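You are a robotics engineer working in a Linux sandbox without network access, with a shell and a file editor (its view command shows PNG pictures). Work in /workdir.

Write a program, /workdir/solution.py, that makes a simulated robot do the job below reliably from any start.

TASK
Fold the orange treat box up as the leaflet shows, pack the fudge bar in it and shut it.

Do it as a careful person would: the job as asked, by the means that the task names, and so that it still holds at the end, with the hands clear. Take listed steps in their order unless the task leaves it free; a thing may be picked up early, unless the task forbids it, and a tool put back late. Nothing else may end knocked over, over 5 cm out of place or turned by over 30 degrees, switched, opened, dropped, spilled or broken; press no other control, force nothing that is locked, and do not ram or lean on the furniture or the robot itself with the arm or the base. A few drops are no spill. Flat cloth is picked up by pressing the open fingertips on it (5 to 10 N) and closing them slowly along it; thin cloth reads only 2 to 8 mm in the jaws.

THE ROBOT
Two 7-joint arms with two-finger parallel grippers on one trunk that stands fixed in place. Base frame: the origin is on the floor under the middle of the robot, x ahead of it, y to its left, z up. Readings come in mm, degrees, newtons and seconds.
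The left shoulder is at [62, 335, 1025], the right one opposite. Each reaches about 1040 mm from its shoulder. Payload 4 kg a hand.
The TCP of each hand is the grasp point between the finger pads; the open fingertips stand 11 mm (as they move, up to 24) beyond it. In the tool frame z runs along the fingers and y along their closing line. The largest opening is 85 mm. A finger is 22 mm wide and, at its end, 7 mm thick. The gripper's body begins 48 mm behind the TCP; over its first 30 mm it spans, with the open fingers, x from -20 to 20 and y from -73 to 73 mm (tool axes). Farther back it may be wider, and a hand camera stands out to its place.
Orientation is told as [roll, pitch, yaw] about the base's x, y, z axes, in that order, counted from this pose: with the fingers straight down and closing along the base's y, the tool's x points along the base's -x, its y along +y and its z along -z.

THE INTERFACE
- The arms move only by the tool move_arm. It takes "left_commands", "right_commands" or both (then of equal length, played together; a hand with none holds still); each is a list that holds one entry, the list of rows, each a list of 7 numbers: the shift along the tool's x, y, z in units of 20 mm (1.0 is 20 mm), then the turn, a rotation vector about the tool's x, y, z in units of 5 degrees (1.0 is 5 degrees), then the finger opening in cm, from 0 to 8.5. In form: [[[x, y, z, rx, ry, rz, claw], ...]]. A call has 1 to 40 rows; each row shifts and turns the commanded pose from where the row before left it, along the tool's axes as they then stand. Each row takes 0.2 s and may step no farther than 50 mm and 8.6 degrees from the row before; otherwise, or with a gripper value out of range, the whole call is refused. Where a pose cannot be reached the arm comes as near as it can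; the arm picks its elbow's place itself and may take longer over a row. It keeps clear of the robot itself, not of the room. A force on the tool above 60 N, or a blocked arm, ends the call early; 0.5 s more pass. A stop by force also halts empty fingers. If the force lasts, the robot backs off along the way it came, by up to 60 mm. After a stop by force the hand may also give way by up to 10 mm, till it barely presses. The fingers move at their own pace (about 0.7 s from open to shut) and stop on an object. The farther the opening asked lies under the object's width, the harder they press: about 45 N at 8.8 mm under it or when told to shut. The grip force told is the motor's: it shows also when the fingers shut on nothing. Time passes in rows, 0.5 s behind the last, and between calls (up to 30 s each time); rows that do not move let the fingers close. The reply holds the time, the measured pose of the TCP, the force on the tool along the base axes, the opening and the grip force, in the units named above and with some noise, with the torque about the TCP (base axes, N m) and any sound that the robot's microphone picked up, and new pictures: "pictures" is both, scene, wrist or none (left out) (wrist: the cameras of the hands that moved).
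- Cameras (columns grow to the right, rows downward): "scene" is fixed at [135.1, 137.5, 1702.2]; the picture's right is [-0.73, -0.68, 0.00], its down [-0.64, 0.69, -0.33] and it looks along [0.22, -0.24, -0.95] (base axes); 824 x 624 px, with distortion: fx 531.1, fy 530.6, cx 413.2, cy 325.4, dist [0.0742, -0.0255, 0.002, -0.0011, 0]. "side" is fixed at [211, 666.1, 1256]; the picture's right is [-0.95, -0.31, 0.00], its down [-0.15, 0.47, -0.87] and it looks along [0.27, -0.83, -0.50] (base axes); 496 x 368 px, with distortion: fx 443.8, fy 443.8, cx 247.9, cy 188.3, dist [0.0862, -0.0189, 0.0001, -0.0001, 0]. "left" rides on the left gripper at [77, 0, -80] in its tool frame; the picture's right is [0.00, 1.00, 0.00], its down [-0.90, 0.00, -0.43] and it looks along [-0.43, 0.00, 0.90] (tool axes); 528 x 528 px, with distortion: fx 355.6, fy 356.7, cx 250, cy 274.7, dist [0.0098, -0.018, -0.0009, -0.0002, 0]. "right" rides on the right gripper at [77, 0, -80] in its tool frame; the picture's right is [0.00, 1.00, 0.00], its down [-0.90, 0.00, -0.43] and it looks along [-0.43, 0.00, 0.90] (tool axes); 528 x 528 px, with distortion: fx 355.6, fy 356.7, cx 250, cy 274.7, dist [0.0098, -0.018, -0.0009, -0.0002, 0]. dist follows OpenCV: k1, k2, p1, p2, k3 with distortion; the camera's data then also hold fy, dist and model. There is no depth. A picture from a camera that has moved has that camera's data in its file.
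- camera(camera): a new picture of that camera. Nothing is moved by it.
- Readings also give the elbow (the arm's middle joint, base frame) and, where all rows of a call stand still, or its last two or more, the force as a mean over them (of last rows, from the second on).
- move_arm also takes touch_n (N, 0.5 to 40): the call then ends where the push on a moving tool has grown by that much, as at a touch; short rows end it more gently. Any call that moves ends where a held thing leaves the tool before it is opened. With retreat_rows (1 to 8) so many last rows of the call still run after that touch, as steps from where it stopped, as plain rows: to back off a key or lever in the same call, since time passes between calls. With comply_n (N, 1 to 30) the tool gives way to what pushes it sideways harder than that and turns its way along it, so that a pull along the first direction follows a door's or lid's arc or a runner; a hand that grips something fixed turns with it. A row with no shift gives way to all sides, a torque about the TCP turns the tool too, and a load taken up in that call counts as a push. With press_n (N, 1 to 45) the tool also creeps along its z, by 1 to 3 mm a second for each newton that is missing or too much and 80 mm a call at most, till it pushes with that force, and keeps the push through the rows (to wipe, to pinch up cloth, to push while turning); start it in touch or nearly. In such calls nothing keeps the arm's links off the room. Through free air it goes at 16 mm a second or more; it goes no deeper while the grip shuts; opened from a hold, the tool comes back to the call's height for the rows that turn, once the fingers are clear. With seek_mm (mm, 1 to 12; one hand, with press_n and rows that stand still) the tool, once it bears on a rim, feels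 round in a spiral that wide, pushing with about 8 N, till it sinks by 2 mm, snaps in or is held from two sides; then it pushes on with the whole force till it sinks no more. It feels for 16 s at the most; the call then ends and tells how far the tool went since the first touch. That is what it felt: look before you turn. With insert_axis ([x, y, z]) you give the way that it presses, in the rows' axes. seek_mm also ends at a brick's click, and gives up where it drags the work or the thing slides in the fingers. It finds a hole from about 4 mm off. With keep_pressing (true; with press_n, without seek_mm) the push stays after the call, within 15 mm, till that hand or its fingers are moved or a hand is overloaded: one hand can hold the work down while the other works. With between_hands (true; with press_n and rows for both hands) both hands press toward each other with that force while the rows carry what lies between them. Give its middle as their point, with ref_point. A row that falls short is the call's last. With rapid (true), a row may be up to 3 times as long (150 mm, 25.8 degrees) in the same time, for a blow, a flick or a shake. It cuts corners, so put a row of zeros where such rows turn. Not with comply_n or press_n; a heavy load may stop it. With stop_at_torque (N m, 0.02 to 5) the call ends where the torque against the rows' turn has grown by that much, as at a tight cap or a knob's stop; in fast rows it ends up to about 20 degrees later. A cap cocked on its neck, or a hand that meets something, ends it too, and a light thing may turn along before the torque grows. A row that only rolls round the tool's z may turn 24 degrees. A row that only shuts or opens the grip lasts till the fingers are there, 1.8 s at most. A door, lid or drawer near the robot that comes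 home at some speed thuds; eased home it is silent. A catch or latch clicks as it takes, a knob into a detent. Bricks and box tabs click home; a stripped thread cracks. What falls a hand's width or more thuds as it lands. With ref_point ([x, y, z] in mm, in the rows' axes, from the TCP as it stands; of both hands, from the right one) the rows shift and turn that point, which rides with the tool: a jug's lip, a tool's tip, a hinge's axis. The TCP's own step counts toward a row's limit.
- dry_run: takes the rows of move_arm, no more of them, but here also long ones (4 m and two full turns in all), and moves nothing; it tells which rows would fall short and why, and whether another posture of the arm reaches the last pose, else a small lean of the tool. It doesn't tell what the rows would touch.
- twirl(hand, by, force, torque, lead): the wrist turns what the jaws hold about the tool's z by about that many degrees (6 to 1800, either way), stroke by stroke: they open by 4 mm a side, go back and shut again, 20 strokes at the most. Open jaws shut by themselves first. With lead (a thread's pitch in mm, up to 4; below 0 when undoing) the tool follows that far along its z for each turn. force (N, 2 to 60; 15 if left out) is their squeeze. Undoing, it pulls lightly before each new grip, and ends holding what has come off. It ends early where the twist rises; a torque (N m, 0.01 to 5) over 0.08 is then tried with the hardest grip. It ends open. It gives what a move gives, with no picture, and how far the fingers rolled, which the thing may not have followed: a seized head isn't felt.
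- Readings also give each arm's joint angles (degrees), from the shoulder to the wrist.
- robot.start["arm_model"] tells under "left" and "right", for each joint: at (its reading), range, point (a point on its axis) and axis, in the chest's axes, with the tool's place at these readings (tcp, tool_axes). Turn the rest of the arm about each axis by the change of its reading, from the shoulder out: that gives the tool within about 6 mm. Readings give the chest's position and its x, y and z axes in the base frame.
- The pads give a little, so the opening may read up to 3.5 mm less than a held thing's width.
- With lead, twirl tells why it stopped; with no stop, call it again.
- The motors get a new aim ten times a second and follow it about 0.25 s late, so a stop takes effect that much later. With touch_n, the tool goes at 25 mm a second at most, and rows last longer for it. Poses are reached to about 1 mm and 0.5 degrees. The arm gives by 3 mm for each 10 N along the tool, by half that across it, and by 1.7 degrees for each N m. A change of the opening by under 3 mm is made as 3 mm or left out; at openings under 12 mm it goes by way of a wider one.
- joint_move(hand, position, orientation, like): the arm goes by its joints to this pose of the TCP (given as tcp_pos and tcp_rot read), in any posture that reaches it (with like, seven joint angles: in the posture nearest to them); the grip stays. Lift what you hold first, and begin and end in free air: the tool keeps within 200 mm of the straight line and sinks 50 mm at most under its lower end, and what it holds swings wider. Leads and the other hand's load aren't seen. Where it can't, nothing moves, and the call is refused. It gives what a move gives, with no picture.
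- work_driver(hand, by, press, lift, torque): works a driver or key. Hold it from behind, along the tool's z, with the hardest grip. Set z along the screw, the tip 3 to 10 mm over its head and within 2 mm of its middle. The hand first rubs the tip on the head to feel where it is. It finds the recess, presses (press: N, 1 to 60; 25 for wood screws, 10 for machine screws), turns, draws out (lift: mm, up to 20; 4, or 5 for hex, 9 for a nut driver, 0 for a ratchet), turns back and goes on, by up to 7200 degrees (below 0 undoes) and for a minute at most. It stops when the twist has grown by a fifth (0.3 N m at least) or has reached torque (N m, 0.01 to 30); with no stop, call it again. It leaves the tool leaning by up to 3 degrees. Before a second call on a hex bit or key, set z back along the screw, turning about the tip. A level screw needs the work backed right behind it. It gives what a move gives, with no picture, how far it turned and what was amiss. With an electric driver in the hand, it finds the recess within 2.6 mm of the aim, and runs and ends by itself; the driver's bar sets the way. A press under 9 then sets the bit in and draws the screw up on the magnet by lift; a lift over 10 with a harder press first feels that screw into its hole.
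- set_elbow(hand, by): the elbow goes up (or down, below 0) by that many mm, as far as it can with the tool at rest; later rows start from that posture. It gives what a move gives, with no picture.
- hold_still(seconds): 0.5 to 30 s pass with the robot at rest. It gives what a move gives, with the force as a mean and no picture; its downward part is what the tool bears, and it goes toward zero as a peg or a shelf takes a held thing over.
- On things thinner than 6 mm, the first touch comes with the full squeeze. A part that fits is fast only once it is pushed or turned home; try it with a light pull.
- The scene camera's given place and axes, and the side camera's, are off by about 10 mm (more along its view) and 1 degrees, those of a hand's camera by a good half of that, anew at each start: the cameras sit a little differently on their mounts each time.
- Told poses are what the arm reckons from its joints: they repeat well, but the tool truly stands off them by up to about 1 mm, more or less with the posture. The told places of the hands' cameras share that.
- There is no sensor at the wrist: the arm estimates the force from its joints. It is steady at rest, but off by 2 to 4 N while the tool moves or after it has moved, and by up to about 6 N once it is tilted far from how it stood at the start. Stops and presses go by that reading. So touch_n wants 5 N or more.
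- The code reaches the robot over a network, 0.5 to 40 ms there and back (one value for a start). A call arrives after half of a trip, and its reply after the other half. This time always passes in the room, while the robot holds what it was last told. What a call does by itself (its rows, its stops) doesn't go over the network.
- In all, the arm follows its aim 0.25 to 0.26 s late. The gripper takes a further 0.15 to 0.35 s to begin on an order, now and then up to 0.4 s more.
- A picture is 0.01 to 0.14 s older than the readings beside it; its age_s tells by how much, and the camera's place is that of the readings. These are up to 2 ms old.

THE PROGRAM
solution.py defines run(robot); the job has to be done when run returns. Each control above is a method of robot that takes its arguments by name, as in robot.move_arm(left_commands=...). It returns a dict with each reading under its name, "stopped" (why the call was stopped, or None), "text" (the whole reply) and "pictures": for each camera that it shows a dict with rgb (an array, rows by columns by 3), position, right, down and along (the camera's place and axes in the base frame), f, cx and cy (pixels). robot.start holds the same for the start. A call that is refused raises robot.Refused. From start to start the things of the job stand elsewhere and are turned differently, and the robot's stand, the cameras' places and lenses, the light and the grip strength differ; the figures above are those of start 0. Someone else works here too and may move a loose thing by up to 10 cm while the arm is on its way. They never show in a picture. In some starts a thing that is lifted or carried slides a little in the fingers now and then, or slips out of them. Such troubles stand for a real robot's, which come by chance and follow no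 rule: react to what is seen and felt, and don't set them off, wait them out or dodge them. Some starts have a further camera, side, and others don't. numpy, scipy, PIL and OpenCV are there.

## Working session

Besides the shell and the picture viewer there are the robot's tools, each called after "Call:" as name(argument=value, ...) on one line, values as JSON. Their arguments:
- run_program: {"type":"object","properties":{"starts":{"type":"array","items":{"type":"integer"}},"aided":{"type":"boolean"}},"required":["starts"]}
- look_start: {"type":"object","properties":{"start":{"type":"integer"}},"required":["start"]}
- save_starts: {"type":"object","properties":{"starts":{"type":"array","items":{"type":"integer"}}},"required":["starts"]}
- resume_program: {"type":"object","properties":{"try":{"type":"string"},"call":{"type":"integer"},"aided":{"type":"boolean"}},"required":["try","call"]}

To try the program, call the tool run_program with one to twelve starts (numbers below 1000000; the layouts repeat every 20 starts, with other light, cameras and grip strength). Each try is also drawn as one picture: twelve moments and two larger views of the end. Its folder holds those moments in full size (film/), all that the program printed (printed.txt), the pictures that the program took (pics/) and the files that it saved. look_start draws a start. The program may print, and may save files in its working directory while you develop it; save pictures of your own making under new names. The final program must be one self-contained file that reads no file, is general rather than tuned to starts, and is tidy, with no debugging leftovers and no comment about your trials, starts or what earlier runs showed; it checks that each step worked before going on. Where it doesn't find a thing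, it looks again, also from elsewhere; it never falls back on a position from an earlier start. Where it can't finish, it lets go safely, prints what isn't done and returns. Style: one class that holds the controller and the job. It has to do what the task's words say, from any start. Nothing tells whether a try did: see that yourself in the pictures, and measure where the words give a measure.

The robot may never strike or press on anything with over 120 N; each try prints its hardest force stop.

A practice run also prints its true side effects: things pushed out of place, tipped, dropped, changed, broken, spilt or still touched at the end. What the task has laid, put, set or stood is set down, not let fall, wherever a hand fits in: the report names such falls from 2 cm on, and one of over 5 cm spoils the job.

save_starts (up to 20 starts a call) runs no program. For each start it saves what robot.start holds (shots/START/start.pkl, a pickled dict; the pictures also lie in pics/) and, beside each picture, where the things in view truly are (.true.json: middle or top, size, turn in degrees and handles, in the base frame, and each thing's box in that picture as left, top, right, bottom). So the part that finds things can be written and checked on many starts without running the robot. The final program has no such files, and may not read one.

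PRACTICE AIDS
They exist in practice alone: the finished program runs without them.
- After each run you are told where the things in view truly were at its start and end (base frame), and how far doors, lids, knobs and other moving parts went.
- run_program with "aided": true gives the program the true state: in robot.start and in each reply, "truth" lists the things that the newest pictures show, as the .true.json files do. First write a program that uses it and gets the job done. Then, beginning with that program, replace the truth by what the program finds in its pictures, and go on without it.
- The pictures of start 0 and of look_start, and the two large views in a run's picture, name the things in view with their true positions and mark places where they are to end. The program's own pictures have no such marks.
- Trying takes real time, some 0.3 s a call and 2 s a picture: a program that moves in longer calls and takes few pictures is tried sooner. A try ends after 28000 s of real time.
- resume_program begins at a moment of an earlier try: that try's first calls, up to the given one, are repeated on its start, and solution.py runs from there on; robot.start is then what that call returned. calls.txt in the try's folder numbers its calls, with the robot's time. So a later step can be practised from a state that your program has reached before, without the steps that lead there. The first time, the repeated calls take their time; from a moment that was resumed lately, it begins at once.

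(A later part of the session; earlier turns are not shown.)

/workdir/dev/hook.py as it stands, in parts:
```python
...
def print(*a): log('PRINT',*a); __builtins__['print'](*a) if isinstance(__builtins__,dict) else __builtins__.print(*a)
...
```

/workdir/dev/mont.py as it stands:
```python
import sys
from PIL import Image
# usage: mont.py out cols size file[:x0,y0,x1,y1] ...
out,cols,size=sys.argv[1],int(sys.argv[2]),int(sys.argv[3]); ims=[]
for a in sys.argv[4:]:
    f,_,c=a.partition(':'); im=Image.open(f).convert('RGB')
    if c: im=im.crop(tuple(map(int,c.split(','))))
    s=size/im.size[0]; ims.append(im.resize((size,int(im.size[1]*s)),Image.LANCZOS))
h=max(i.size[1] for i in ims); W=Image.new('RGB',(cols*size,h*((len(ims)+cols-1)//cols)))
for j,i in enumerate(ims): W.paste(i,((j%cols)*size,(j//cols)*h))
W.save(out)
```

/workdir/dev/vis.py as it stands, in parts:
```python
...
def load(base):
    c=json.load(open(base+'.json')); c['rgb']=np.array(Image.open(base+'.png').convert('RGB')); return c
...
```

```bash
cd /workdir && sed -n 900,1389p solution.py
```

```text
        self.go(LEFT, *[lever(148, a) for a in arc(50, 22, 6)], lever(172, 22), lever(185, 0, 60), step=20)
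        self.go(RIGHT, self.front_holder(76, 20), self.front_holder(76, 80), step=15)

    def break_front_crease(self):
        """Presses on the front wall's cut edge and lifts it by friction."""
        def edge(angle):
            return self.front_lifter(-52.5 - 35 * cos(angle), 42 * sin(angle))

        self.approach(left=[self.front_lifter(-132, 120)], right=[self.front_holder(24, 120)])
        self.move([self.front_lifter(-112.5, 15)], [self.front_holder(24, 20)])
        self.move([self.front_lifter(-106.5, -1.5)], [self.front_holder(24, -17)], step=4)
        self.move([self.front_lifter(-87.5, -1.5)], [self.front_holder(15, -17)], step=5)
        self.go(LEFT, *map(edge, arc(0, 42, 6)), step=8)
        self.move([self.front_lifter(-97.5, 42), self.front_lifter(-115, 70)],
                  [self.front_holder(24, -10), self.front_holder(24, 30)], step=15)

    def raise_front(self):
        """Pushes the front wall up and well over, as it springs back by half."""
        def finger(out, height, lean=0):
            return self.pose(LEFT, (-24, -52.5 - out, height), (0, -lean), tool_point=(-11, 0, 0))

        def face(angle):
            return finger(36 * cos(angle) + 1.5 * sin(angle), 1.4 + 36 * sin(angle) - 1.5 * cos(angle),
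                          np.clip((angle - 90) * 0.6, 0, 22))

        start = self.state['front']
        out, height = 49 * cos(start) + 1.4 * sin(start), max(49 * sin(start) - 14, -0.5)
        under = 49 * sin(start) - height
        self.approach(left=[finger(75, 120)], right=[self.front_holder(24, 120)])
        self.move([finger(out + 8, height + 12)], [self.front_holder(24, 20)])
        self.move([finger(out + 4, height)], [self.front_holder(24, -10)], step=5)
        self.go(LEFT, finger(out - 5, height),
                *[finger(49 * cos(a) + 1.4 * sin(a) - 5 * (90 - a) / (90 - start), 49 * sin(a) - under)
                  for a in arc(start, 90, 10)], *map(face, arc(90, 146, 10)), step=10)
        self.go(LEFT, *map(face, arc(146, 60, 15)), finger(60, 60), finger(80, 150), step=25)
        self.go(RIGHT, self.front_holder(24, 20), self.front_holder(24, 100))

    def side_holder(self, side, height, y=0, lean=35):
        """A fingertip on the flat side wall."""
        return self.pose(HAND[side], (side * 122, y, height), (side * lean, 0), -side * 90)

    def raise_back(self):
        """Swings the back wall up and well over by the far end of the lid."""
        def finger(out, height):
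            return self.pose(RIGHT, (-35, 52.5 + out, height), tool_point=(11, 0, 0))

        start, length = self.state['back'], 193.5
        out, height = length * cos(start), length * sin(start)
        under = min(20, height)

        def face(angle):
            radius = length - under
            return finger(radius * cos(angle) + 1.5 * sin(angle), 1.4 + radius * sin(angle) - 1.5 * cos(angle))

        self.approach(left=[self.side_holder(-1, 120, -18, 45)], right=[finger(120, height + 130)])
        self.move([self.side_holder(-1, 15, -18, 45)], [finger(out + 16, height + 45)])
        self.go(LEFT, self.side_holder(-1, 0, -18, 45), step=4)
        self.go(RIGHT, finger(out + 12, height + 3), finger(out + 5, height - under), step=15)
        self.go(RIGHT, finger(out - 3, height - under),
                *[finger(length * cos(a) - 3, length * sin(a) - under) for a in arc(start, 90, 8)],
                *map(face, arc(90, 144, 8)), step=25)
        self.go(RIGHT, *map(face, arc(144, 55, 8)), finger(130, 230))
        self.move([self.side_holder(-1, 20, -18, 45), self.side_holder(-1, 120, -18, 45)], [finger(100, 260)])

    def drag_tray(self):
        """Pinches the front wall and slides the box to the folding place."""
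        angle = self.state['front']
        height = 32 if self.clicked else 25         # above a packed bar
        point, lean = vec(-45, -52.5 - height / np.tan(np.radians(angle)) * 0.4, height), (angle - 90) * 0.4

        def pinch(rise, opening, box=None):
            return self.pose(LEFT, point + (0, 0, rise), (0, lean), 90, opening, box=box)

        goal = dict(x=self.place[0], y=self.place[1], yaw=self.state['yaw'] + wrap(SQUARE - self.state['yaw']))
        self.approach(left=[pinch(90, 50)])
        self.go(LEFT, pinch(0, 50), *[pinch(0, 0)] * 5)
        self.check_pinch(LEFT, widest=20)
        self.go(LEFT, pinch(0, 0, dict(goal, y=self.state['y'])), pinch(0, 0, goal), step=20)
        self.state.update(goal)
        self.go(LEFT, *[pinch(0, 40)] * 4, pinch(80, 40))

    # ------------------------------------------------------------ the ears and the side walls

    def fold_ears(self, side):
        """Sweeps the ears of one side in till they lie on their wall; they spring back to square."""
        hand, other = HAND[side], HAND[-side]
        ends = [end for end, name in ((1, 'back'), (-1, 'front')) if self.state[f'{hand} {name} ear'] < 65]

        def finger(end, out, inward, height, lean_out, lean_in):
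            return self.pose(hand, (side * (85 + out), end * (52.5 - inward), height),
                             (side * lean_out, -lean_in * (end > 0)), side * 90)

        self.approach(**{other: [self.side_holder(-side, 120)], hand: [finger(1, 100, 52, 130, 30, 0)]})
        self.go(other, self.side_holder(-side, 15))
        self.go(other, self.side_holder(-side, -1), step=4)
        for end in ends:
            for step, path in (
                    (35, [(100, -50, 90, 35, 0), (34, -50, 12, 35, 0), (34, -20, 12, 35, 0)]),
                    (10, [(38, 0, 12, 35, 0), (34, 18, 12, 30, 5), (20, 30, 12, 20, 12), (0, 32, 12, 12, 18),
                          (-20, 28, 12, 5, 20), (-32, 17, 12, 0, 20), (-34, 8, 12, 0, 20)]),
                    (25, [(-34, 25, 20, 0, 20), (-30, 45, 75, 0, 20), (-10, 55, 110, 10, 20),
                          (90, 55, 120, 30, 5)])):
                self.go(hand, *[finger(end, *station) for station in path], step=step)
        self.go(other, self.side_holder(-side, 20))

    def floor_holder(self, side, height):
        """Fingertips on the floor; steeper where the camera has to pass over a raised wall."""
        x, lean = (50, 19) if self.state[HAND[side] + ' outer'] > 15 else (25, 25)
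        return self.pose(HAND[side], (side * x, -8, height), (side * lean, -5), side * 90)

    def inner_finger(self, side, x, height, opening, lean, y=0, lean_y=0):
        """Open fingers across a side wall, with the outer one's tip at the given place."""
        return self.pose(HAND[side], (side * x, y, height), (side * lean, lean_y), 0, opening,
                         (0, -side * opening / 2, 0))

    def side_edge(self, side):
        """How far out and how high the free edge of a side wall is."""
        angles = np.cumsum([self.state[f'{HAND[side]} {part}'] for part in ('outer', 'top', 'inner')])
        return 88.2 + cos(angles) @ (49.1, 6.9, 48.3), sin(angles) @ (49.1, 6.9, 48.3)

    def curl_side(self, side):
        """Presses on the inner wall's cut edge and curls it up by friction."""
        hand, other = HAND[side], HAND[-side]

        def finger(x, height, opening=36, lean=12):
            return self.inner_finger(side, x, height, opening, lean)

        def edge(angle, press=1):
            push, bend, depth = max(0, angle - 12), min(angle / 2, 13), np.interp(angle, (30, 70), (11, 7))
            return finger(137.3 + 6.9 * cos(bend) + 48.3 * cos(angle) - press * depth * cos(push),
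                          6.9 * sin(bend) + 48.3 * sin(angle) - press * 3.5 * sin(push) + min(angle / 10, 1))

        self.approach(**{other: [self.floor_holder(-side, 130)], hand: [finger(205, 130)]})
        self.move(**{other: [self.floor_holder(-side, 15)], hand: [finger(203, 15)]})
        self.move(**{other: [self.floor_holder(-side, -9)], hand: [finger(198, 0)]}, step=5)
        self.gauge_table(hand)
        self.go(hand, finger(198, -0.5), finger(181.5, -0.5), step=4)
        self.go(hand, *map(edge, arc(0, 108, 7)), step=7)
        self.go(hand, edge(105, -3), finger(165, 75), finger(200, 70))
        self.go(other, self.floor_holder(-side, 15), self.floor_holder(-side, 110))

    def crease_side(self, side):
        """Pinches the inner wall, pulls the outer wall upright by it, then takes it lower down and
        bends the crease at the outer wall's top."""
        hand, other = HAND[side], HAND[-side]
        x, height = self.side_edge(side)

        def finger(x, height, opening=70, lean=20):
            return self.inner_finger(side, x, height, opening, lean)

        def pull(angle, opening=0, rise=5):
            return self.pose(hand, (side * (88.2 + 56 * cos(angle)), 0, 1.4 + 54 * sin(angle) + rise), opening=opening)

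        def bend(angle, lean, opening=0, back=2):
            return self.pose(hand, (side * (88.2 + 49.1 * cos(angle)), 0, 1.4 + 49.1 * sin(angle)),
                             (-side * lean, 0), 0, opening, (0, 0, back))

        self.approach(**{other: [self.floor_holder(-side, 130)], hand: [finger(x + 10, 130)]})
        self.move(**{other: [self.floor_holder(-side, 15)], hand: [finger(x + 10, height + 10)]})
        self.move(**{other: [self.floor_holder(-side, -9)], hand: [finger(x + 10, max(1, height - 28))]}, step=6)
        self.go(hand, finger(x - 5, max(1, height - 28)), finger(165, 10, 50, 10), pull(0, 30, 7), step=10)
        self.go(hand, *[pull(0)] * 6, *map(pull, arc(0, 90, 9)), step=10)
        for opening in (14, 20):
            self.go(hand, *[pull(90, opening)] * 4)
            if self.reply[hand + '_grasp_force'] < 6:
                break
        self.go(hand, bend(90, 0, opening), *[bend(90, 0)] * 8, step=4)
        self.check_pinch(hand)
        if self.force(hand)[2] > 11:
            raise RuntimeError('the fingers do not hold the wall at its crease')
        self.go(hand, *[bend(a, (90 - a) * 0.36) for a in arc(90, 12, 8)], step=8)
        self.go(hand, bend(20, 12), bend(28, 0), *[bend(28, 0, 30)] * 3, bend(28, 0, 40, 75), step=20)
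        self.go(other, self.floor_holder(-side, 15), self.floor_holder(-side, 110))
        self.creased.add(side)

    def is_rolled(self, side):
        """A side wall stays upright only when it is hooked over its ears."""
        return self.state[HAND[side] + ' outer'] > 75

    def is_locked(self, side):
        return side in self.clicked and self.is_rolled(side)

    def wall_presser(self, side, height, opening=0):
        return self.pose(HAND[side], (side * 84.8, -3, height), (0, -6), 0, opening)

    def roll_side(self, side):
        """Rolls a side wall over its ears. Meanwhile the other hand holds the front and back walls
        upright by their far ears, or steadies the far wall."""
        hand, other = HAND[side], HAND[-side]

        def clamp(angle, rise):
            back, front = (vec(-side * 87, end * (52.5 + up * cos(angle) - out * sin(angle)),
                               1.4 + up * sin(angle) + out * cos(angle) + rise)
                           for end, out, up in ((1, 35, 40), (-1, 44, 34.1)))
            return self.pose(other, (back + front) / 2, (-side * 5, -bearing(*(back - front)[1:])), -side * 90,
                             min(85, np.linalg.norm(back - front) - 4))

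        def finger(x, height, opening=38, lean=38):
            return self.inner_finger(side, x, height, opening, lean, -3, -6)

        def outer(angle, lean=38):
            return finger(88.2 + 43 * cos(angle) + 1.4 * sin(angle), 1.4 + 43 * sin(angle) - 1.4 * cos(angle), 38, lean)

        if self.is_locked(-side):
            self.approach(**{other: [self.wall_presser(-side, 130)], hand: [finger(200, 130, lean=30)]})
            self.go(other, self.wall_presser(-side, 60))
            self.go(other, self.wall_presser(-side, 45), step=4)
        else:
            start = min(self.state['front'], self.state['back']) - 3
            self.approach(**{other: [clamp(start, 90)], hand: [finger(200, 130, lean=30)]})
            self.go(other, clamp(start, 8))
            self.go(other, clamp(start, -3), step=4)
            self.go(other, *[clamp(a, -4.5) for a in arc(start, 92, 7) for _ in range(3)])
            lowest = self.measured(other)[2]
            for rise in np.arange(-1.5, 4):     # walls that lean inward would get under the rolled one
                self.go(other, clamp(92, rise))
                if self.measured(other)[2] > lowest + 1.4:
                    break
        self.creased.discard(side)
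        self.clicked.discard(side)
        self.go(hand, finger(185, 30))
        self.go(hand, finger(150, 26), finger(130, 28), *map(outer, arc(40, 90, 10)), step=10)
        self.go(hand, outer(90, 0), finger(89.6, 28, lean=0), step=6, turn=5)
        self.go(hand, *[finger(89.6, height, opening, 0)
                        for opening, height in ((30, 26), (24, 24), (19, 22), (14, 22)) for _ in range(3)])

    def lock_side(self, side):
        """Pinches the rolled wall lightly and strokes down it, which draws the inner wall's tabs into
        their slots; then presses on its top."""
        hand, clicks = HAND[side], self.clicks

        def fingers(height, opening=0):
            return self.wall_presser(side, height, opening)

        if self.is_rolled(side):
            pinch = 2
            self.approach(**{hand: [fingers(130, 38)]})
            self.go(hand, fingers(62, 38))
            self.go(hand, fingers(22, 38), step=5, touch_n=12)
            self.go(hand, *[np.r_[self.aim[hand][:6], 14]] * 3)
        else:
            pinch = 5.5
            self.roll_side(side)
        if self.force(hand)[2] > 14 or self.aim[hand][2] > self.table[hand] + 26:
            raise RuntimeError('a finger has landed on the wall')
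        self.go(hand, *[fingers(22, pinch)] * 5)
        for _ in range(3):
            if self.reply[hand + '_width'] > 11:        # tabs that stick on the floor come free as the fingers ease
                self.go(hand, *[fingers(22, opening) for opening in (22, 14, pinch, pinch) for _ in range(4)])
        if not 8 < self.reply[hand + '_width'] < 13:
            raise RuntimeError('the inner wall has not rolled over')
        self.go(hand, fingers(1, pinch), step=2, touch_n=40)
        self.go(hand, fingers(8, pinch), *[fingers(8, 25)] * 4, fingers(75, 25), *[fingers(70)] * 4)
        if self.reply[hand + '_width'] > 1.5 and self.reply[hand + '_grasp_force'] > 5:
            raise RuntimeError('the wall has sprung open')
        self.go(hand, fingers(58), fingers(39), step=3)
        if self.clicks == clicks:
            self.go(hand, fingers(31), step=2)
        if self.clicks > clicks:
            self.clicked.add(side)
        self.move(**{name: [raised(aim, 25), raised(aim, 90)]
                     for name, aim in self.aim.items() if aim[2] < self.table[name] + 150})

    # ------------------------------------------------------------------------------ the lid

    def lid_pitch(self):
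        """0 with the lid upright, 90 with it shut."""
        return self.state['back'] + self.state['lid'] - 90

    @staticmethod
    def on_lid(pitch, along, inside=0):
        """The y and z of a point that far along the lid from its hinge, and that far off its inner face."""
        return vec(52.5 - along * sin(pitch) - inside * cos(pitch), 50.5 + along * cos(pitch) - inside * sin(pitch))

    def on_tuck(self, pitch, bend, along, outside=0):
        """The y and z of a point that far along the tuck flap, and that far off its outer face."""
        angle = pitch + bend
        return self.on_lid(pitch, 101.6) + along * vec(-sin(angle), cos(angle)) + outside * vec(cos(angle), sin(angle))

    def fold_wings(self):
        """Pinches both wings, turns them in and leads them into the tray; then lays the lid down."""
        start, entered = self.lid_pitch(), 45

        def wing(side, fold, pitch, opening, along=67, out=0, upright=0, depth=30):
            fold = max(fold, min(self.state[HAND[side] + ' wing'], 60))
            return self.pose(HAND[side], (side * (77 + out), *self.on_lid(pitch, along)), (0, upright - pitch),
                             -side * (90 + fold), opening, (depth, 0, 0))

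        def both(*stations):
            return {hand: [wing(side, *station) for station in stations] for side, hand in HAND.items()}

        def leave(side):
            self.go(HAND[side], *[wing(side, 95, entered, 20)] * 4, wing(side, 95, entered, 20, 96, 0, 5, 33), step=15)
            self.go(HAND[side], wing(side, 90, entered, 20, 96, 70, 12, 33),
                    self.pose(HAND[side], (side * 170, 0, 150), (0, 0), 180, 20))

        def hook(pitch, rise, slack):
            y, height = self.on_lid(pitch, 122, -1.4)
            opening = 23 * sin(pitch) + 3 + slack
            return self.pose(RIGHT, (35, y - opening / 2, height + rise + 3), (15, 0), 90, opening)

        self.approach(**both((0, start, 30, 170, 60)))
        self.move(**both((0, start, 30, 120, 10)))
        self.move(**both((0, start, 30), *[(0, start, 0)] * 6), step=15)
        self.check_pinch(LEFT, RIGHT)
        self.move(**both(*[(fold, start, 0) for fold in arc(0, 95, 7)]))
        self.move(**both(*[(95, pitch, 0) for pitch in arc(start, entered, 5)]))
        leave(1)
        self.go(RIGHT, self.pose(RIGHT, (170, 0, 200), (8, 0), 90, 20), hook(entered, 50, 6), hook(entered, 8, 6))
        self.go(RIGHT, hook(entered, 2, 3), hook(entered, 0, 3), step=4)
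        leave(-1)
        self.go(RIGHT, hook(50, 0, 4), *[hook(pitch, 0, 14) for pitch in (54, 54, 54, *arc(54, 88, 5))], step=12)
        self.go(RIGHT, hook(65, 10, 14), hook(65, 80, 14), step=12)

    def wings_are_in(self):
        return self.lid_pitch() > 42 and min(self.state['left wing'], self.state['right wing']) > (
            45 if self.tuck_is_in() else 70)

    def rear_fingers(self, y, height, lean=10):
        return self.pose(LEFT, (0, y, height), (0, lean), 180, 50, (-11, 0, 0))

    def tuck_fingers(self, y, height, lean=0):
        return self.pose(RIGHT, (0, y, height), (0, -lean), 0, 50, (-11, 0, 0))

    def lid_presser(self, pitch, rise=0):
        return self.pose(LEFT, (-20, *self.on_lid(pitch, 65, -1.4) + (0, rise)), (-15, 20), 180, 0, (-11, 0, 0))

    def crease_tuck(self):
        """Lays the lid flat and bends the tuck flap over the front wall's edge."""
        start = self.lid_pitch()
        y, height = self.on_tuck(start, 0, 30)
        self.approach(left=[self.rear_fingers(44, 170)], right=[self.tuck_fingers(-100, 190)])
        self.move([self.rear_fingers(44, 70)], [self.tuck_fingers(y, height + 15)])
        self.move([self.rear_fingers(44, 47)],
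                  [self.tuck_fingers(*self.on_tuck(pitch, 0, 30, 1.4)) for pitch in arc(start, 90, 6)], step=8)
        self.go(RIGHT, *[self.tuck_fingers(-54 - 23 * cos(a) - sin(a), 52 - 23 * sin(a) + cos(a))
                         for a in arc(0, 75, 8)], step=6)
        self.go(RIGHT, self.tuck_fingers(-85, 35), self.tuck_fingers(-105, 45), self.tuck_fingers(-125, 90), step=10)
        self.go(LEFT, self.rear_fingers(44, 70), step=10)

    def shut_lid(self):
        """Pushes the tuck flap's tip back behind the front wall and stands on that wall as a shoehorn,
        while the other hand presses the lid down."""
        start = self.lid_pitch()
        y, height = self.on_tuck(start, self.state['tuck'], 43)

        self.approach(left=[self.rear_fingers(62, 170, 0)], right=[self.tuck_fingers(y - 20, 170)])
        self.move([self.rear_fingers(62, 70, 0)], [self.tuck_fingers(y - 14, height + 20)])
        self.move([self.rear_fingers(58, 42, 6), self.rear_fingers(52, 42, 12)],
                  [self.tuck_fingers(y - 10, height - 10), self.tuck_fingers(y - 3, height - 10)], step=8)
        self.go(RIGHT, *[self.tuck_fingers(y + (-43 - y) * back, max(54, height - 10 + (60 - height) * down))
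                         for back, down in ((0.33, 0.4), (0.66, 0.8), (1, 1))], step=5)
        self.go(RIGHT, self.tuck_fingers(-44, 44), step=3)
        self.go(LEFT, self.rear_fingers(60, 45, 12), self.rear_fingers(60, 80, 15), self.rear_fingers(40, 110, 20),
                self.lid_presser(56, 15), step=20)
        caught = self.go(LEFT, *map(self.lid_presser, arc(56, 73, 4)), step=4, touch_n=17)
        self.go(RIGHT, self.tuck_fingers(-55, 54, 5), self.tuck_fingers(-100, 120, 5), step=15)
        if caught:
            raise RuntimeError('the tuck flap has landed on the front wall')
        self.press_lid(73)

    def press_lid(self, start):
        self.go(LEFT, *map(self.lid_presser, arc(start, 95, 4)), step=4, touch_n=30)
        self.go(LEFT, self.lid_presser(90, 10), self.lid_presser(90, 60), step=10)

    def press_lid_home(self):
        start = self.lid_pitch()
        self.approach(left=[self.lid_presser(start, 100)])
        self.go(LEFT, self.lid_presser(start, 12))
        self.press_lid(start)

    def tuck_is_in(self):
        return self.lid_pitch() > 70 and self.state['tuck'] > 70

    def is_shut(self):
        return self.lid_pitch() > 86 and self.tuck_is_in() and self.wings_are_in()

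    # ------------------------------------------------------------------------------ the job

    def attempt(self, task, action, expected=None):
        """Does a step once and looks at what has come of it."""
        self.task = task
        self.tries[task] += 1
        if self.tries[task] > TRIES:
            raise RuntimeError(f'it has not worked in {TRIES} tries')
        try:
            action()
        except (RuntimeError, self.robot.Refused) as trouble:
            print(f'While {task}: {trouble}.')
            self.let_go()
        self.look(expected)

    def make_ready(self):
        """Sees to it that the fudge bar is out of the way and the box stands at its place."""
        while self.place is not None:
            if not self.fudge_is_clear():
                self.attempt('setting the fudge bar aside', self.park_fudge)
            elif self.is_at(self.place):
                return
            elif self.state['front'] < 35:
                self.attempt('turning the blank', self.shift_blank)
            else:
                self.attempt('sliding the box', self.drag_tray)

    def until(self, task, is_done, action, expected=None):
        """Repeats a step till it has worked."""
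        while not is_done():
            self.make_ready()
            self.attempt(task, action, expected)

    def fold(self, task, action, angles):
        """A step that has worked when some hinges stand at the first of two angles at least; the
        second is the one to be expected."""
        self.until(task, lambda: all(self.state[hinge] >= angle[0] for hinge, angle in angles.items()), action,
                   {hinge: angle[1] for hinge, angle in angles.items()})

    def prepare_side(self, side):
        name = HAND[side]
        if self.state[name + ' outer'] < 15:
            self.fold(f'curling the {name} wall', lambda: self.curl_side(side), {name + ' inner': (12, 45)})
        self.until(f'creasing the {name} wall', lambda: side in self.creased and self.state[name + ' outer'] > 15,
                   lambda: self.crease_side(side), {name + ' outer': 30, name + ' top': 44, name + ' inner': 19})

    def finish_side(self, side):
        name = HAND[side]
        square = dict.fromkeys(['front', 'back', *(f'{name} {part}' for part in ('outer', 'top', 'inner'))], 90)
        while not self.is_locked(side):
            if not self.is_rolled(side):
                self.prepare_side(side)
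            self.make_ready()
            self.attempt(f'locking the {name} wall', lambda: self.lock_side(side), square)
        square.update({name + ' front ear': 90, name + ' back ear': 90})
        self.state.update(square)
        self.loose = [hinge for hinge in self.loose if hinge not in square]

    def close_box(self):
        while not self.is_shut():
            if self.lid_pitch() < 15 and not self.is_at(self.place, 25):
                self.attempt('sliding the box', self.drag_tray)
            elif not self.wings_are_in():
                self.attempt('folding the wings in', self.fold_wings, {'lid': 64, 'left wing': 88, 'right wing': 88})
            elif self.state['tuck'] < 10:
                self.attempt('creasing the tuck flap', self.crease_tuck, {'lid': 64, 'tuck': 23})
            elif not self.tuck_is_in():
                self.attempt('shutting the lid', self.shut_lid, {'lid': 91, 'tuck': 90})
            else:
                self.attempt('pressing the lid home', self.press_lid_home, {'lid': 91})

    def raise_ends(self):
        self.place = max(345, self.edge + 122), RAISING_Y
        self.fold('creasing the back wall', self.break_back_crease, {'back': (7, 16)})
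        self.fold('creasing the front wall', self.break_front_crease, {'front': (7, 15)})
        self.fold('raising the front wall', self.raise_front, {'front': (55, 69)})
        self.fold('raising the back wall', self.raise_back, {'back': (52, 65)})

    def build_sides(self):
        self.place = FOLDING_PLACE
        for side in (1, -1):
            self.fold(f'folding the {HAND[side]} ears in', lambda: self.fold_ears(side),
                      {f'{HAND[side]} {end} ear': (65, 86) for end in ('front', 'back')})
        for side in (1, -1):
            self.prepare_side(side)
        for side in (1, -1):
            self.finish_side(side)

    def pack(self):
        while not self.is_packed():
            if not self.is_at(self.place):
                self.make_ready()
            self.attempt('packing the fudge bar', self.pack_fudge)

    def work(self):
        self.survey()
        self.until('gauging the cameras', lambda: self.calibrated, self.calibrate)
        self.raise_ends()
        self.build_sides()
        self.pack()
        self.close_box()

    def run(self):
        try:
            self.work()
            print('The box is folded, packed and shut.')
        except Exception as trouble:
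            self.let_go()
            print(f'Not done: {self.task} and what follows it ({trouble}).')


def run(robot):
    BoxFolder(robot).run()
```

View /tmp/final20.png

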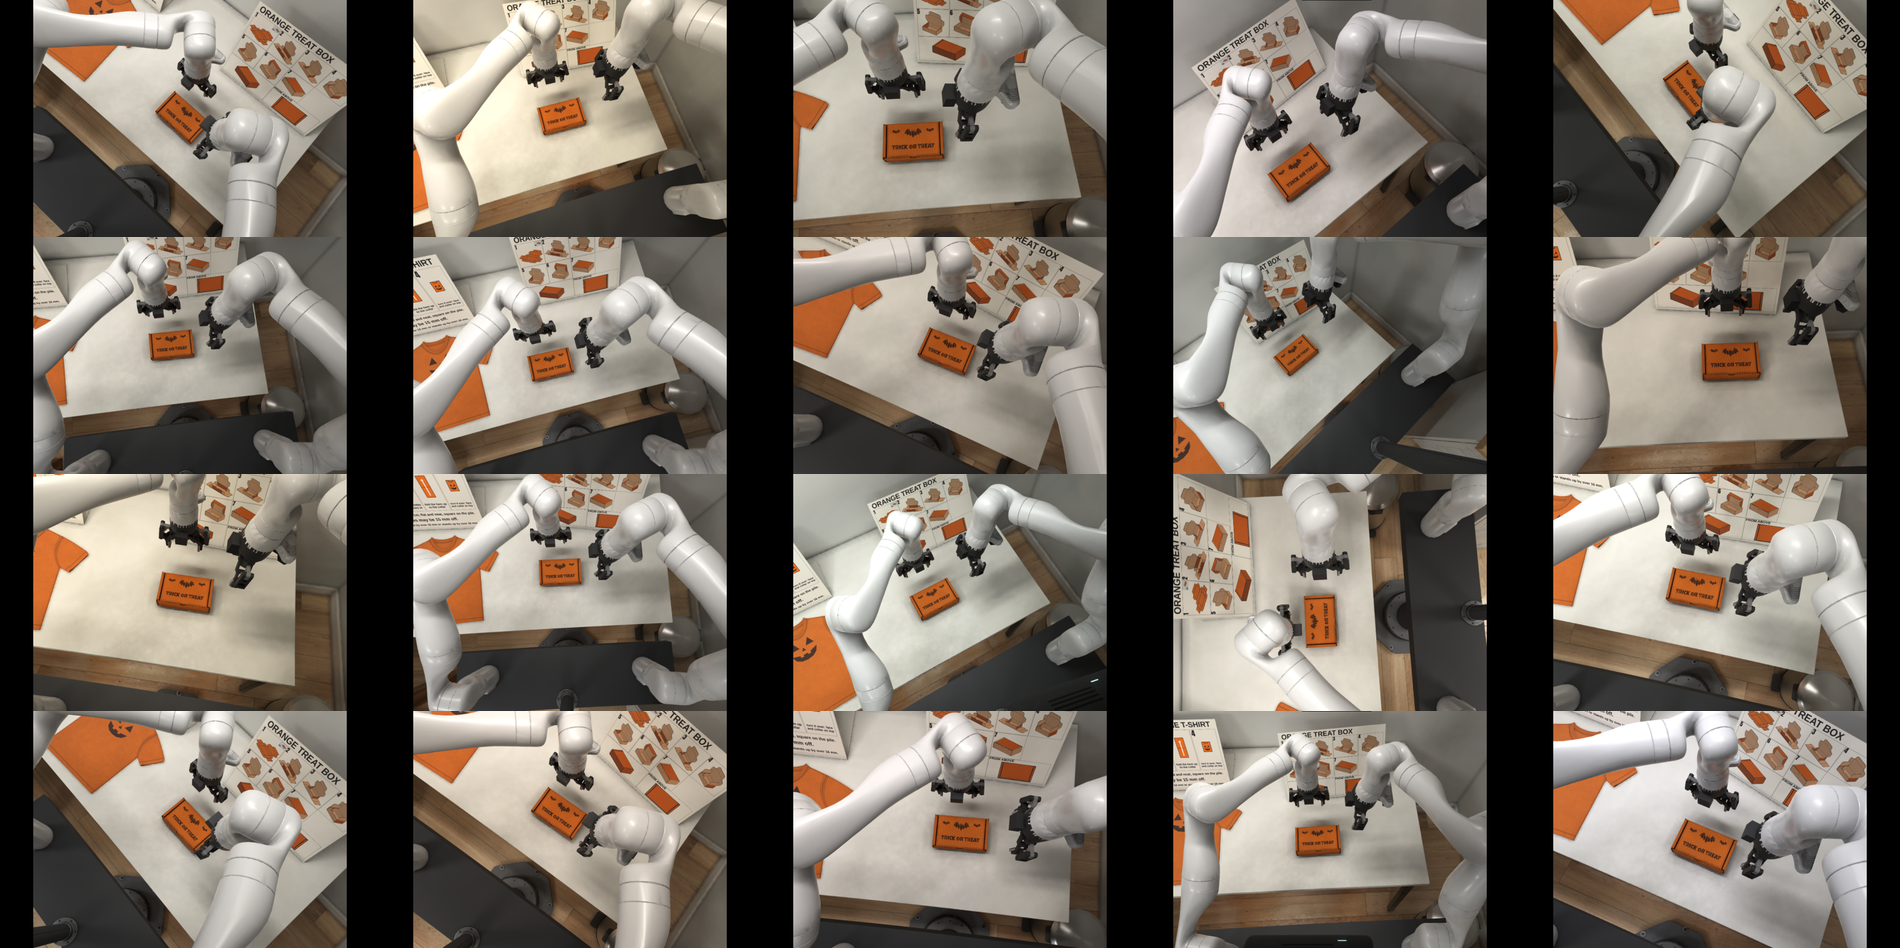

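```bash
cd /workdir && for d in runs/09[789]_*; do md5sum $d/solution.py; done | cut -d' ' -f1 | sort | uniq -c; ls runs/099_start228/pics | grep png | tr '\n' ' '; echo; echo; ls runs/097_start115/pics | grep png | head -50 | tr '\n' ' '; echo; grep -n camera runs/097_start115/calls.txt | head -30 | cut -c1-100;  echo; grep -n camera runs/099_start228/calls.txt | head -70 | cut -c1-100
```

```text
     20 66ff25953e3d7c8b2baaaed7fe9b76c8
000_left.png 000_right.png 000_scene.png 000_side.png 006_left.png 007_right.png 012_left.png 013_right.png 024_left.png 025_right.png 027_left.png 028_right.png 031_left.png 032_right.png 038_left.png 039_right.png 047_left.png 049_left.png 051_left.png 053_left.png 083_left.png 084_right.png 088_left.png 089_right.png 100_left.png 101_right.png 104_left.png 105_right.png 115_left.png 116_right.png 120_left.png 121_right.png 134_left.png 135_right.png 139_left.png 140_right.png 151_left.png 152_right.png 155_left.png 156_right.png 167_left.png 168_right.png 172_left.png 173_right.png 184_left.png 185_right.png 189_left.png 194_left.png 195_right.png 205_left.png 206_right.png 210_left.png 211_right.png 225_left.png 226_right.png 229_right.png 230_left.png 245_left.png 246_right.png 249_left.png 250_right.png 262_left.png 263_right.png 266_left.png 267_right.png 281_left.png 282_right.png 286_right.png 287_left.png 298_left.png 299_right.png 303_right.png 304_left.png 318_left.png 319_right.png 322_left.png 323_right.png 341_left.png 342_right.png 345_right.png 346_left.png 364_left.png 365_right.png 371_left.png 373_left.png 375_left.png 377_left.png 396_right.png 404_left.png 405_right.png 408_left.png 409_right.png 426_left.png 427_right.png 430_left.png 431_right.png 441_left.png 442_right.png 445_left.png 446_right.png 460_left.png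 461_right.png 463_left.png 

000_left.png 000_right.png 000_scene.png 000_side.png 005_left.png 006_right.png 011_left.png 012_right.png 023_left.png 024_right.png 027_left.png 028_right.png 030_left.png 031_right.png 038_left.png 039_right.png 046_left.png 048_left.png 051_left.png 057_left.png 058_right.png 066_left.png 068_left.png 070_left.png 073_left.png 097_left.png 098_right.png 101_left.png 102_right.png 113_left.png 114_right.png 118_left.png 119_right.png 132_left.png 133_right.png 137_left.png 138_right.png 149_left.png 150_right.png 154_left.png 155_right.png 166_left.png 167_right.png 171_left.png 172_right.png 184_left.png 185_right.png 188_left.png 196_left.png 197_right.png 
4:4 9.0 s camera
5:5 9.0 s camera
9:9 14.9 s camera
10:10 14.9 s camera
19:19 27.2 s camera
20:20 27.2 s camera
22:22 31.0 s camera
23:23 31.0 s camera
25:25 34.5 s camera
26:26 34.5 s camera
30:30 55.9 s camera
31:31 55.9 s camera
37:37 64.7 s camera
39:39 65.9 s camera
41:41 66.8 s camera
46:46 77.1 s camera
47:47 77.1 s camera
53:53 86.3 s camera
55:55 87.3 s camera
57:57 88.2 s camera
59:59 90.2 s camera
78:78 124.2 s camera
79:79 124.2 s camera
82:82 129.6 s camera
83:83 129.6 s camera
91:91 150.9 s camera
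92:92 150.9 s camera
95:95 160.9 s camera
96:96 160.9 s camera
107:107 197.1 s camera

4:4 25.8 s camera
5:5 25.8 s camera
9:9 31.7 s camera
10:10 31.8 s camera
19:19 44.6 s camera
20:20 44.6 s camera
22:22 48.4 s camera
23:23 48.4 s camera
25:25 52.0 s camera
26:26 52.0 s camera
30:30 73.1 s camera
31:31 73.1 s camera
37:37 84.6 s camera
39:39 85.6 s camera
41:41 86.6 s camera
43:43 88.6 s camera
67:67 126.8 s camera
68:68 126.8 s camera
71:71 135.5 s camera
72:72 135.5 s camera
80:80 165.0 s camera
81:81 165.0 s camera
84:84 171.6 s camera
85:85 171.6 s camera
93:93 190.5 s camera
94:94 190.6 s camera
97:97 201.4 s camera
98:98 201.4 s camera
109:109 237.7 s camera
110:110 237.8 s camera
113:113 248.7 s camera
114:114 248.8 s camera
123:123 281.5 s camera
124:124 281.5 s camera
127:127 291.9 s camera
128:128 291.9 s camera
137:137 326.9 s camera
138:138 327.0 s camera
141:141 338.0 s camera
142:142 338.1 s camera
152:152 375.9 s camera
153:153 375.9 s camera
156:156 383.9 s camera
161:161 397.9 s camera
162:162 397.9 s camera
171:171 425.7 s camera
172:172 425.8 s camera
175:175 432.9 s camera
176:176 432.9 s camera
189:189 466.9 s camera
190:190 467.0 s camera
193:193 474.0 s camera
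194:194 474.1 s camera
207:207 508.2 s camera
208:208 508.2 s camera
211:211 518.2 s camera
212:212 518.2 s camera
223:223 546.5 s camera
224:224 546.5 s camera
227:227 557.5 s camera
228:228 557.5 s camera
241:241 597.4 s camera
242:242 597.4 s camera
245:245 608.4 s camera
246:246 608.4 s camera
257:257 638.6 s camera
258:258 638.7 s camera
261:261 650.2 s camera
262:262 650.2 s camera
275:275 687.5 s camera
```

```bash
cd /workdir && A=runs/097_start115/pics; B=runs/099_start228/pics; python3 dev/mont.py /tmp/retries.png 5 380 $A/038_left.png $A/046_left.png $A/048_left.png $A/051_left.png $A/057_left.png $B/184_left.png $B/185_right.png $B/189_left.png $B/194_left.png $B/195_right.png; for f in $B/184_left $B/194_left $A/038_left $A/057_left; do python3 -c "
import json,sys
d=json.load(open('$f.json')); print('$f', d.get('position'))"; done
```

```text
runs/099_start228/pics/184_left [397.2, 153.3, 1083.3]
runs/099_start228/pics/194_left [396.1, 153.2, 1083.4]
runs/097_start115/pics/038_left [484.6, 54.4, 1083.5]
runs/097_start115/pics/057_left [485.2, 53.3, 1083.6]
```

View /tmp/retries.png

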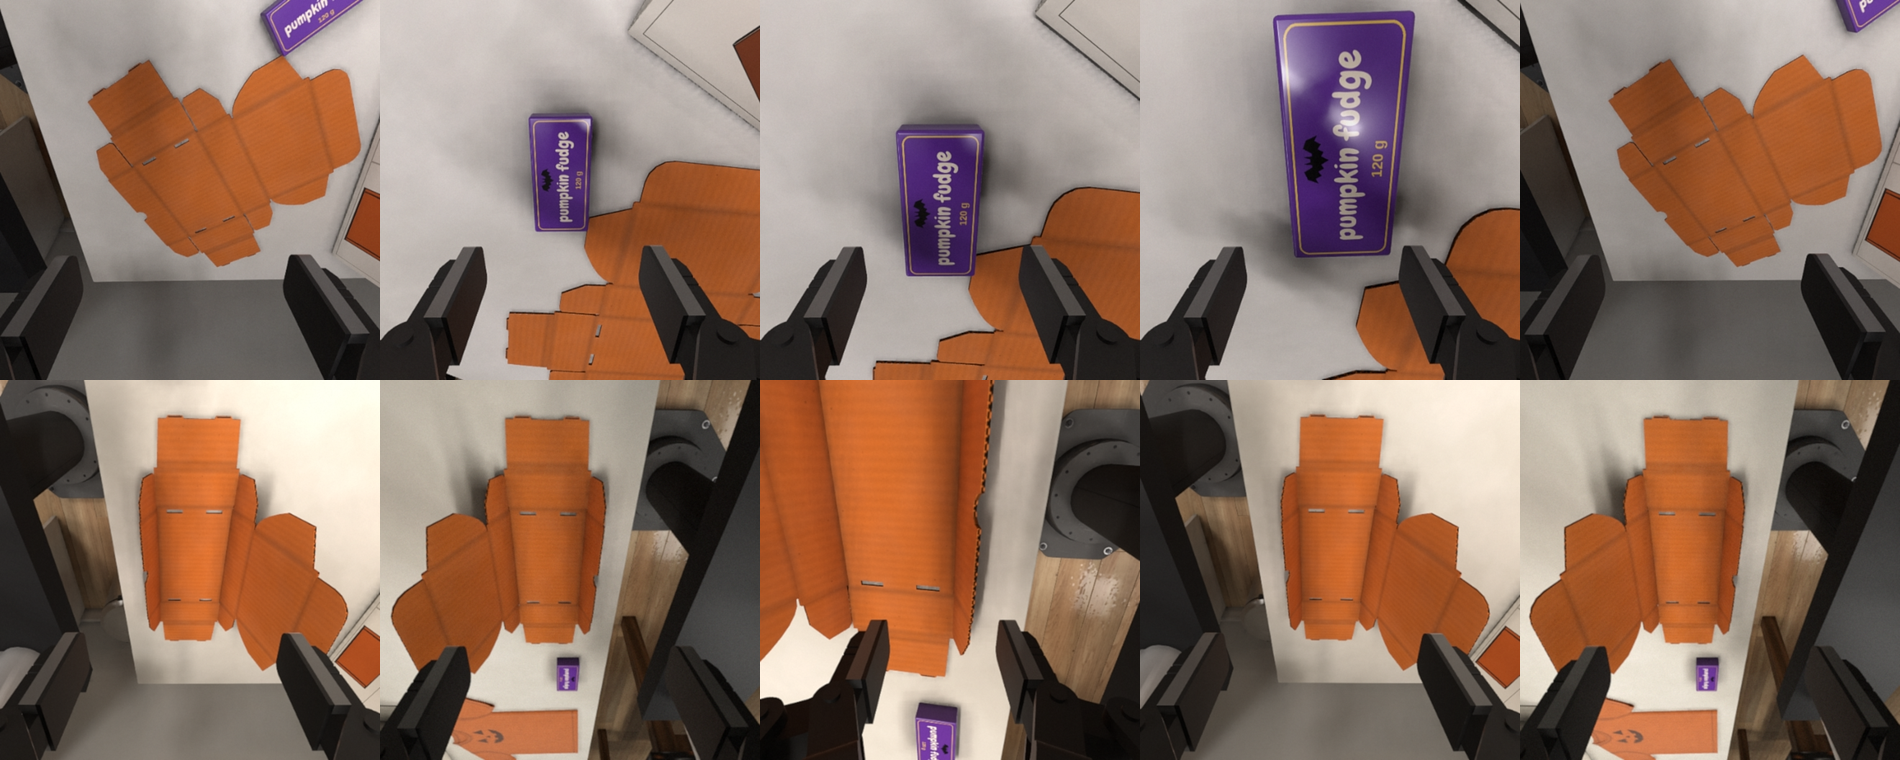

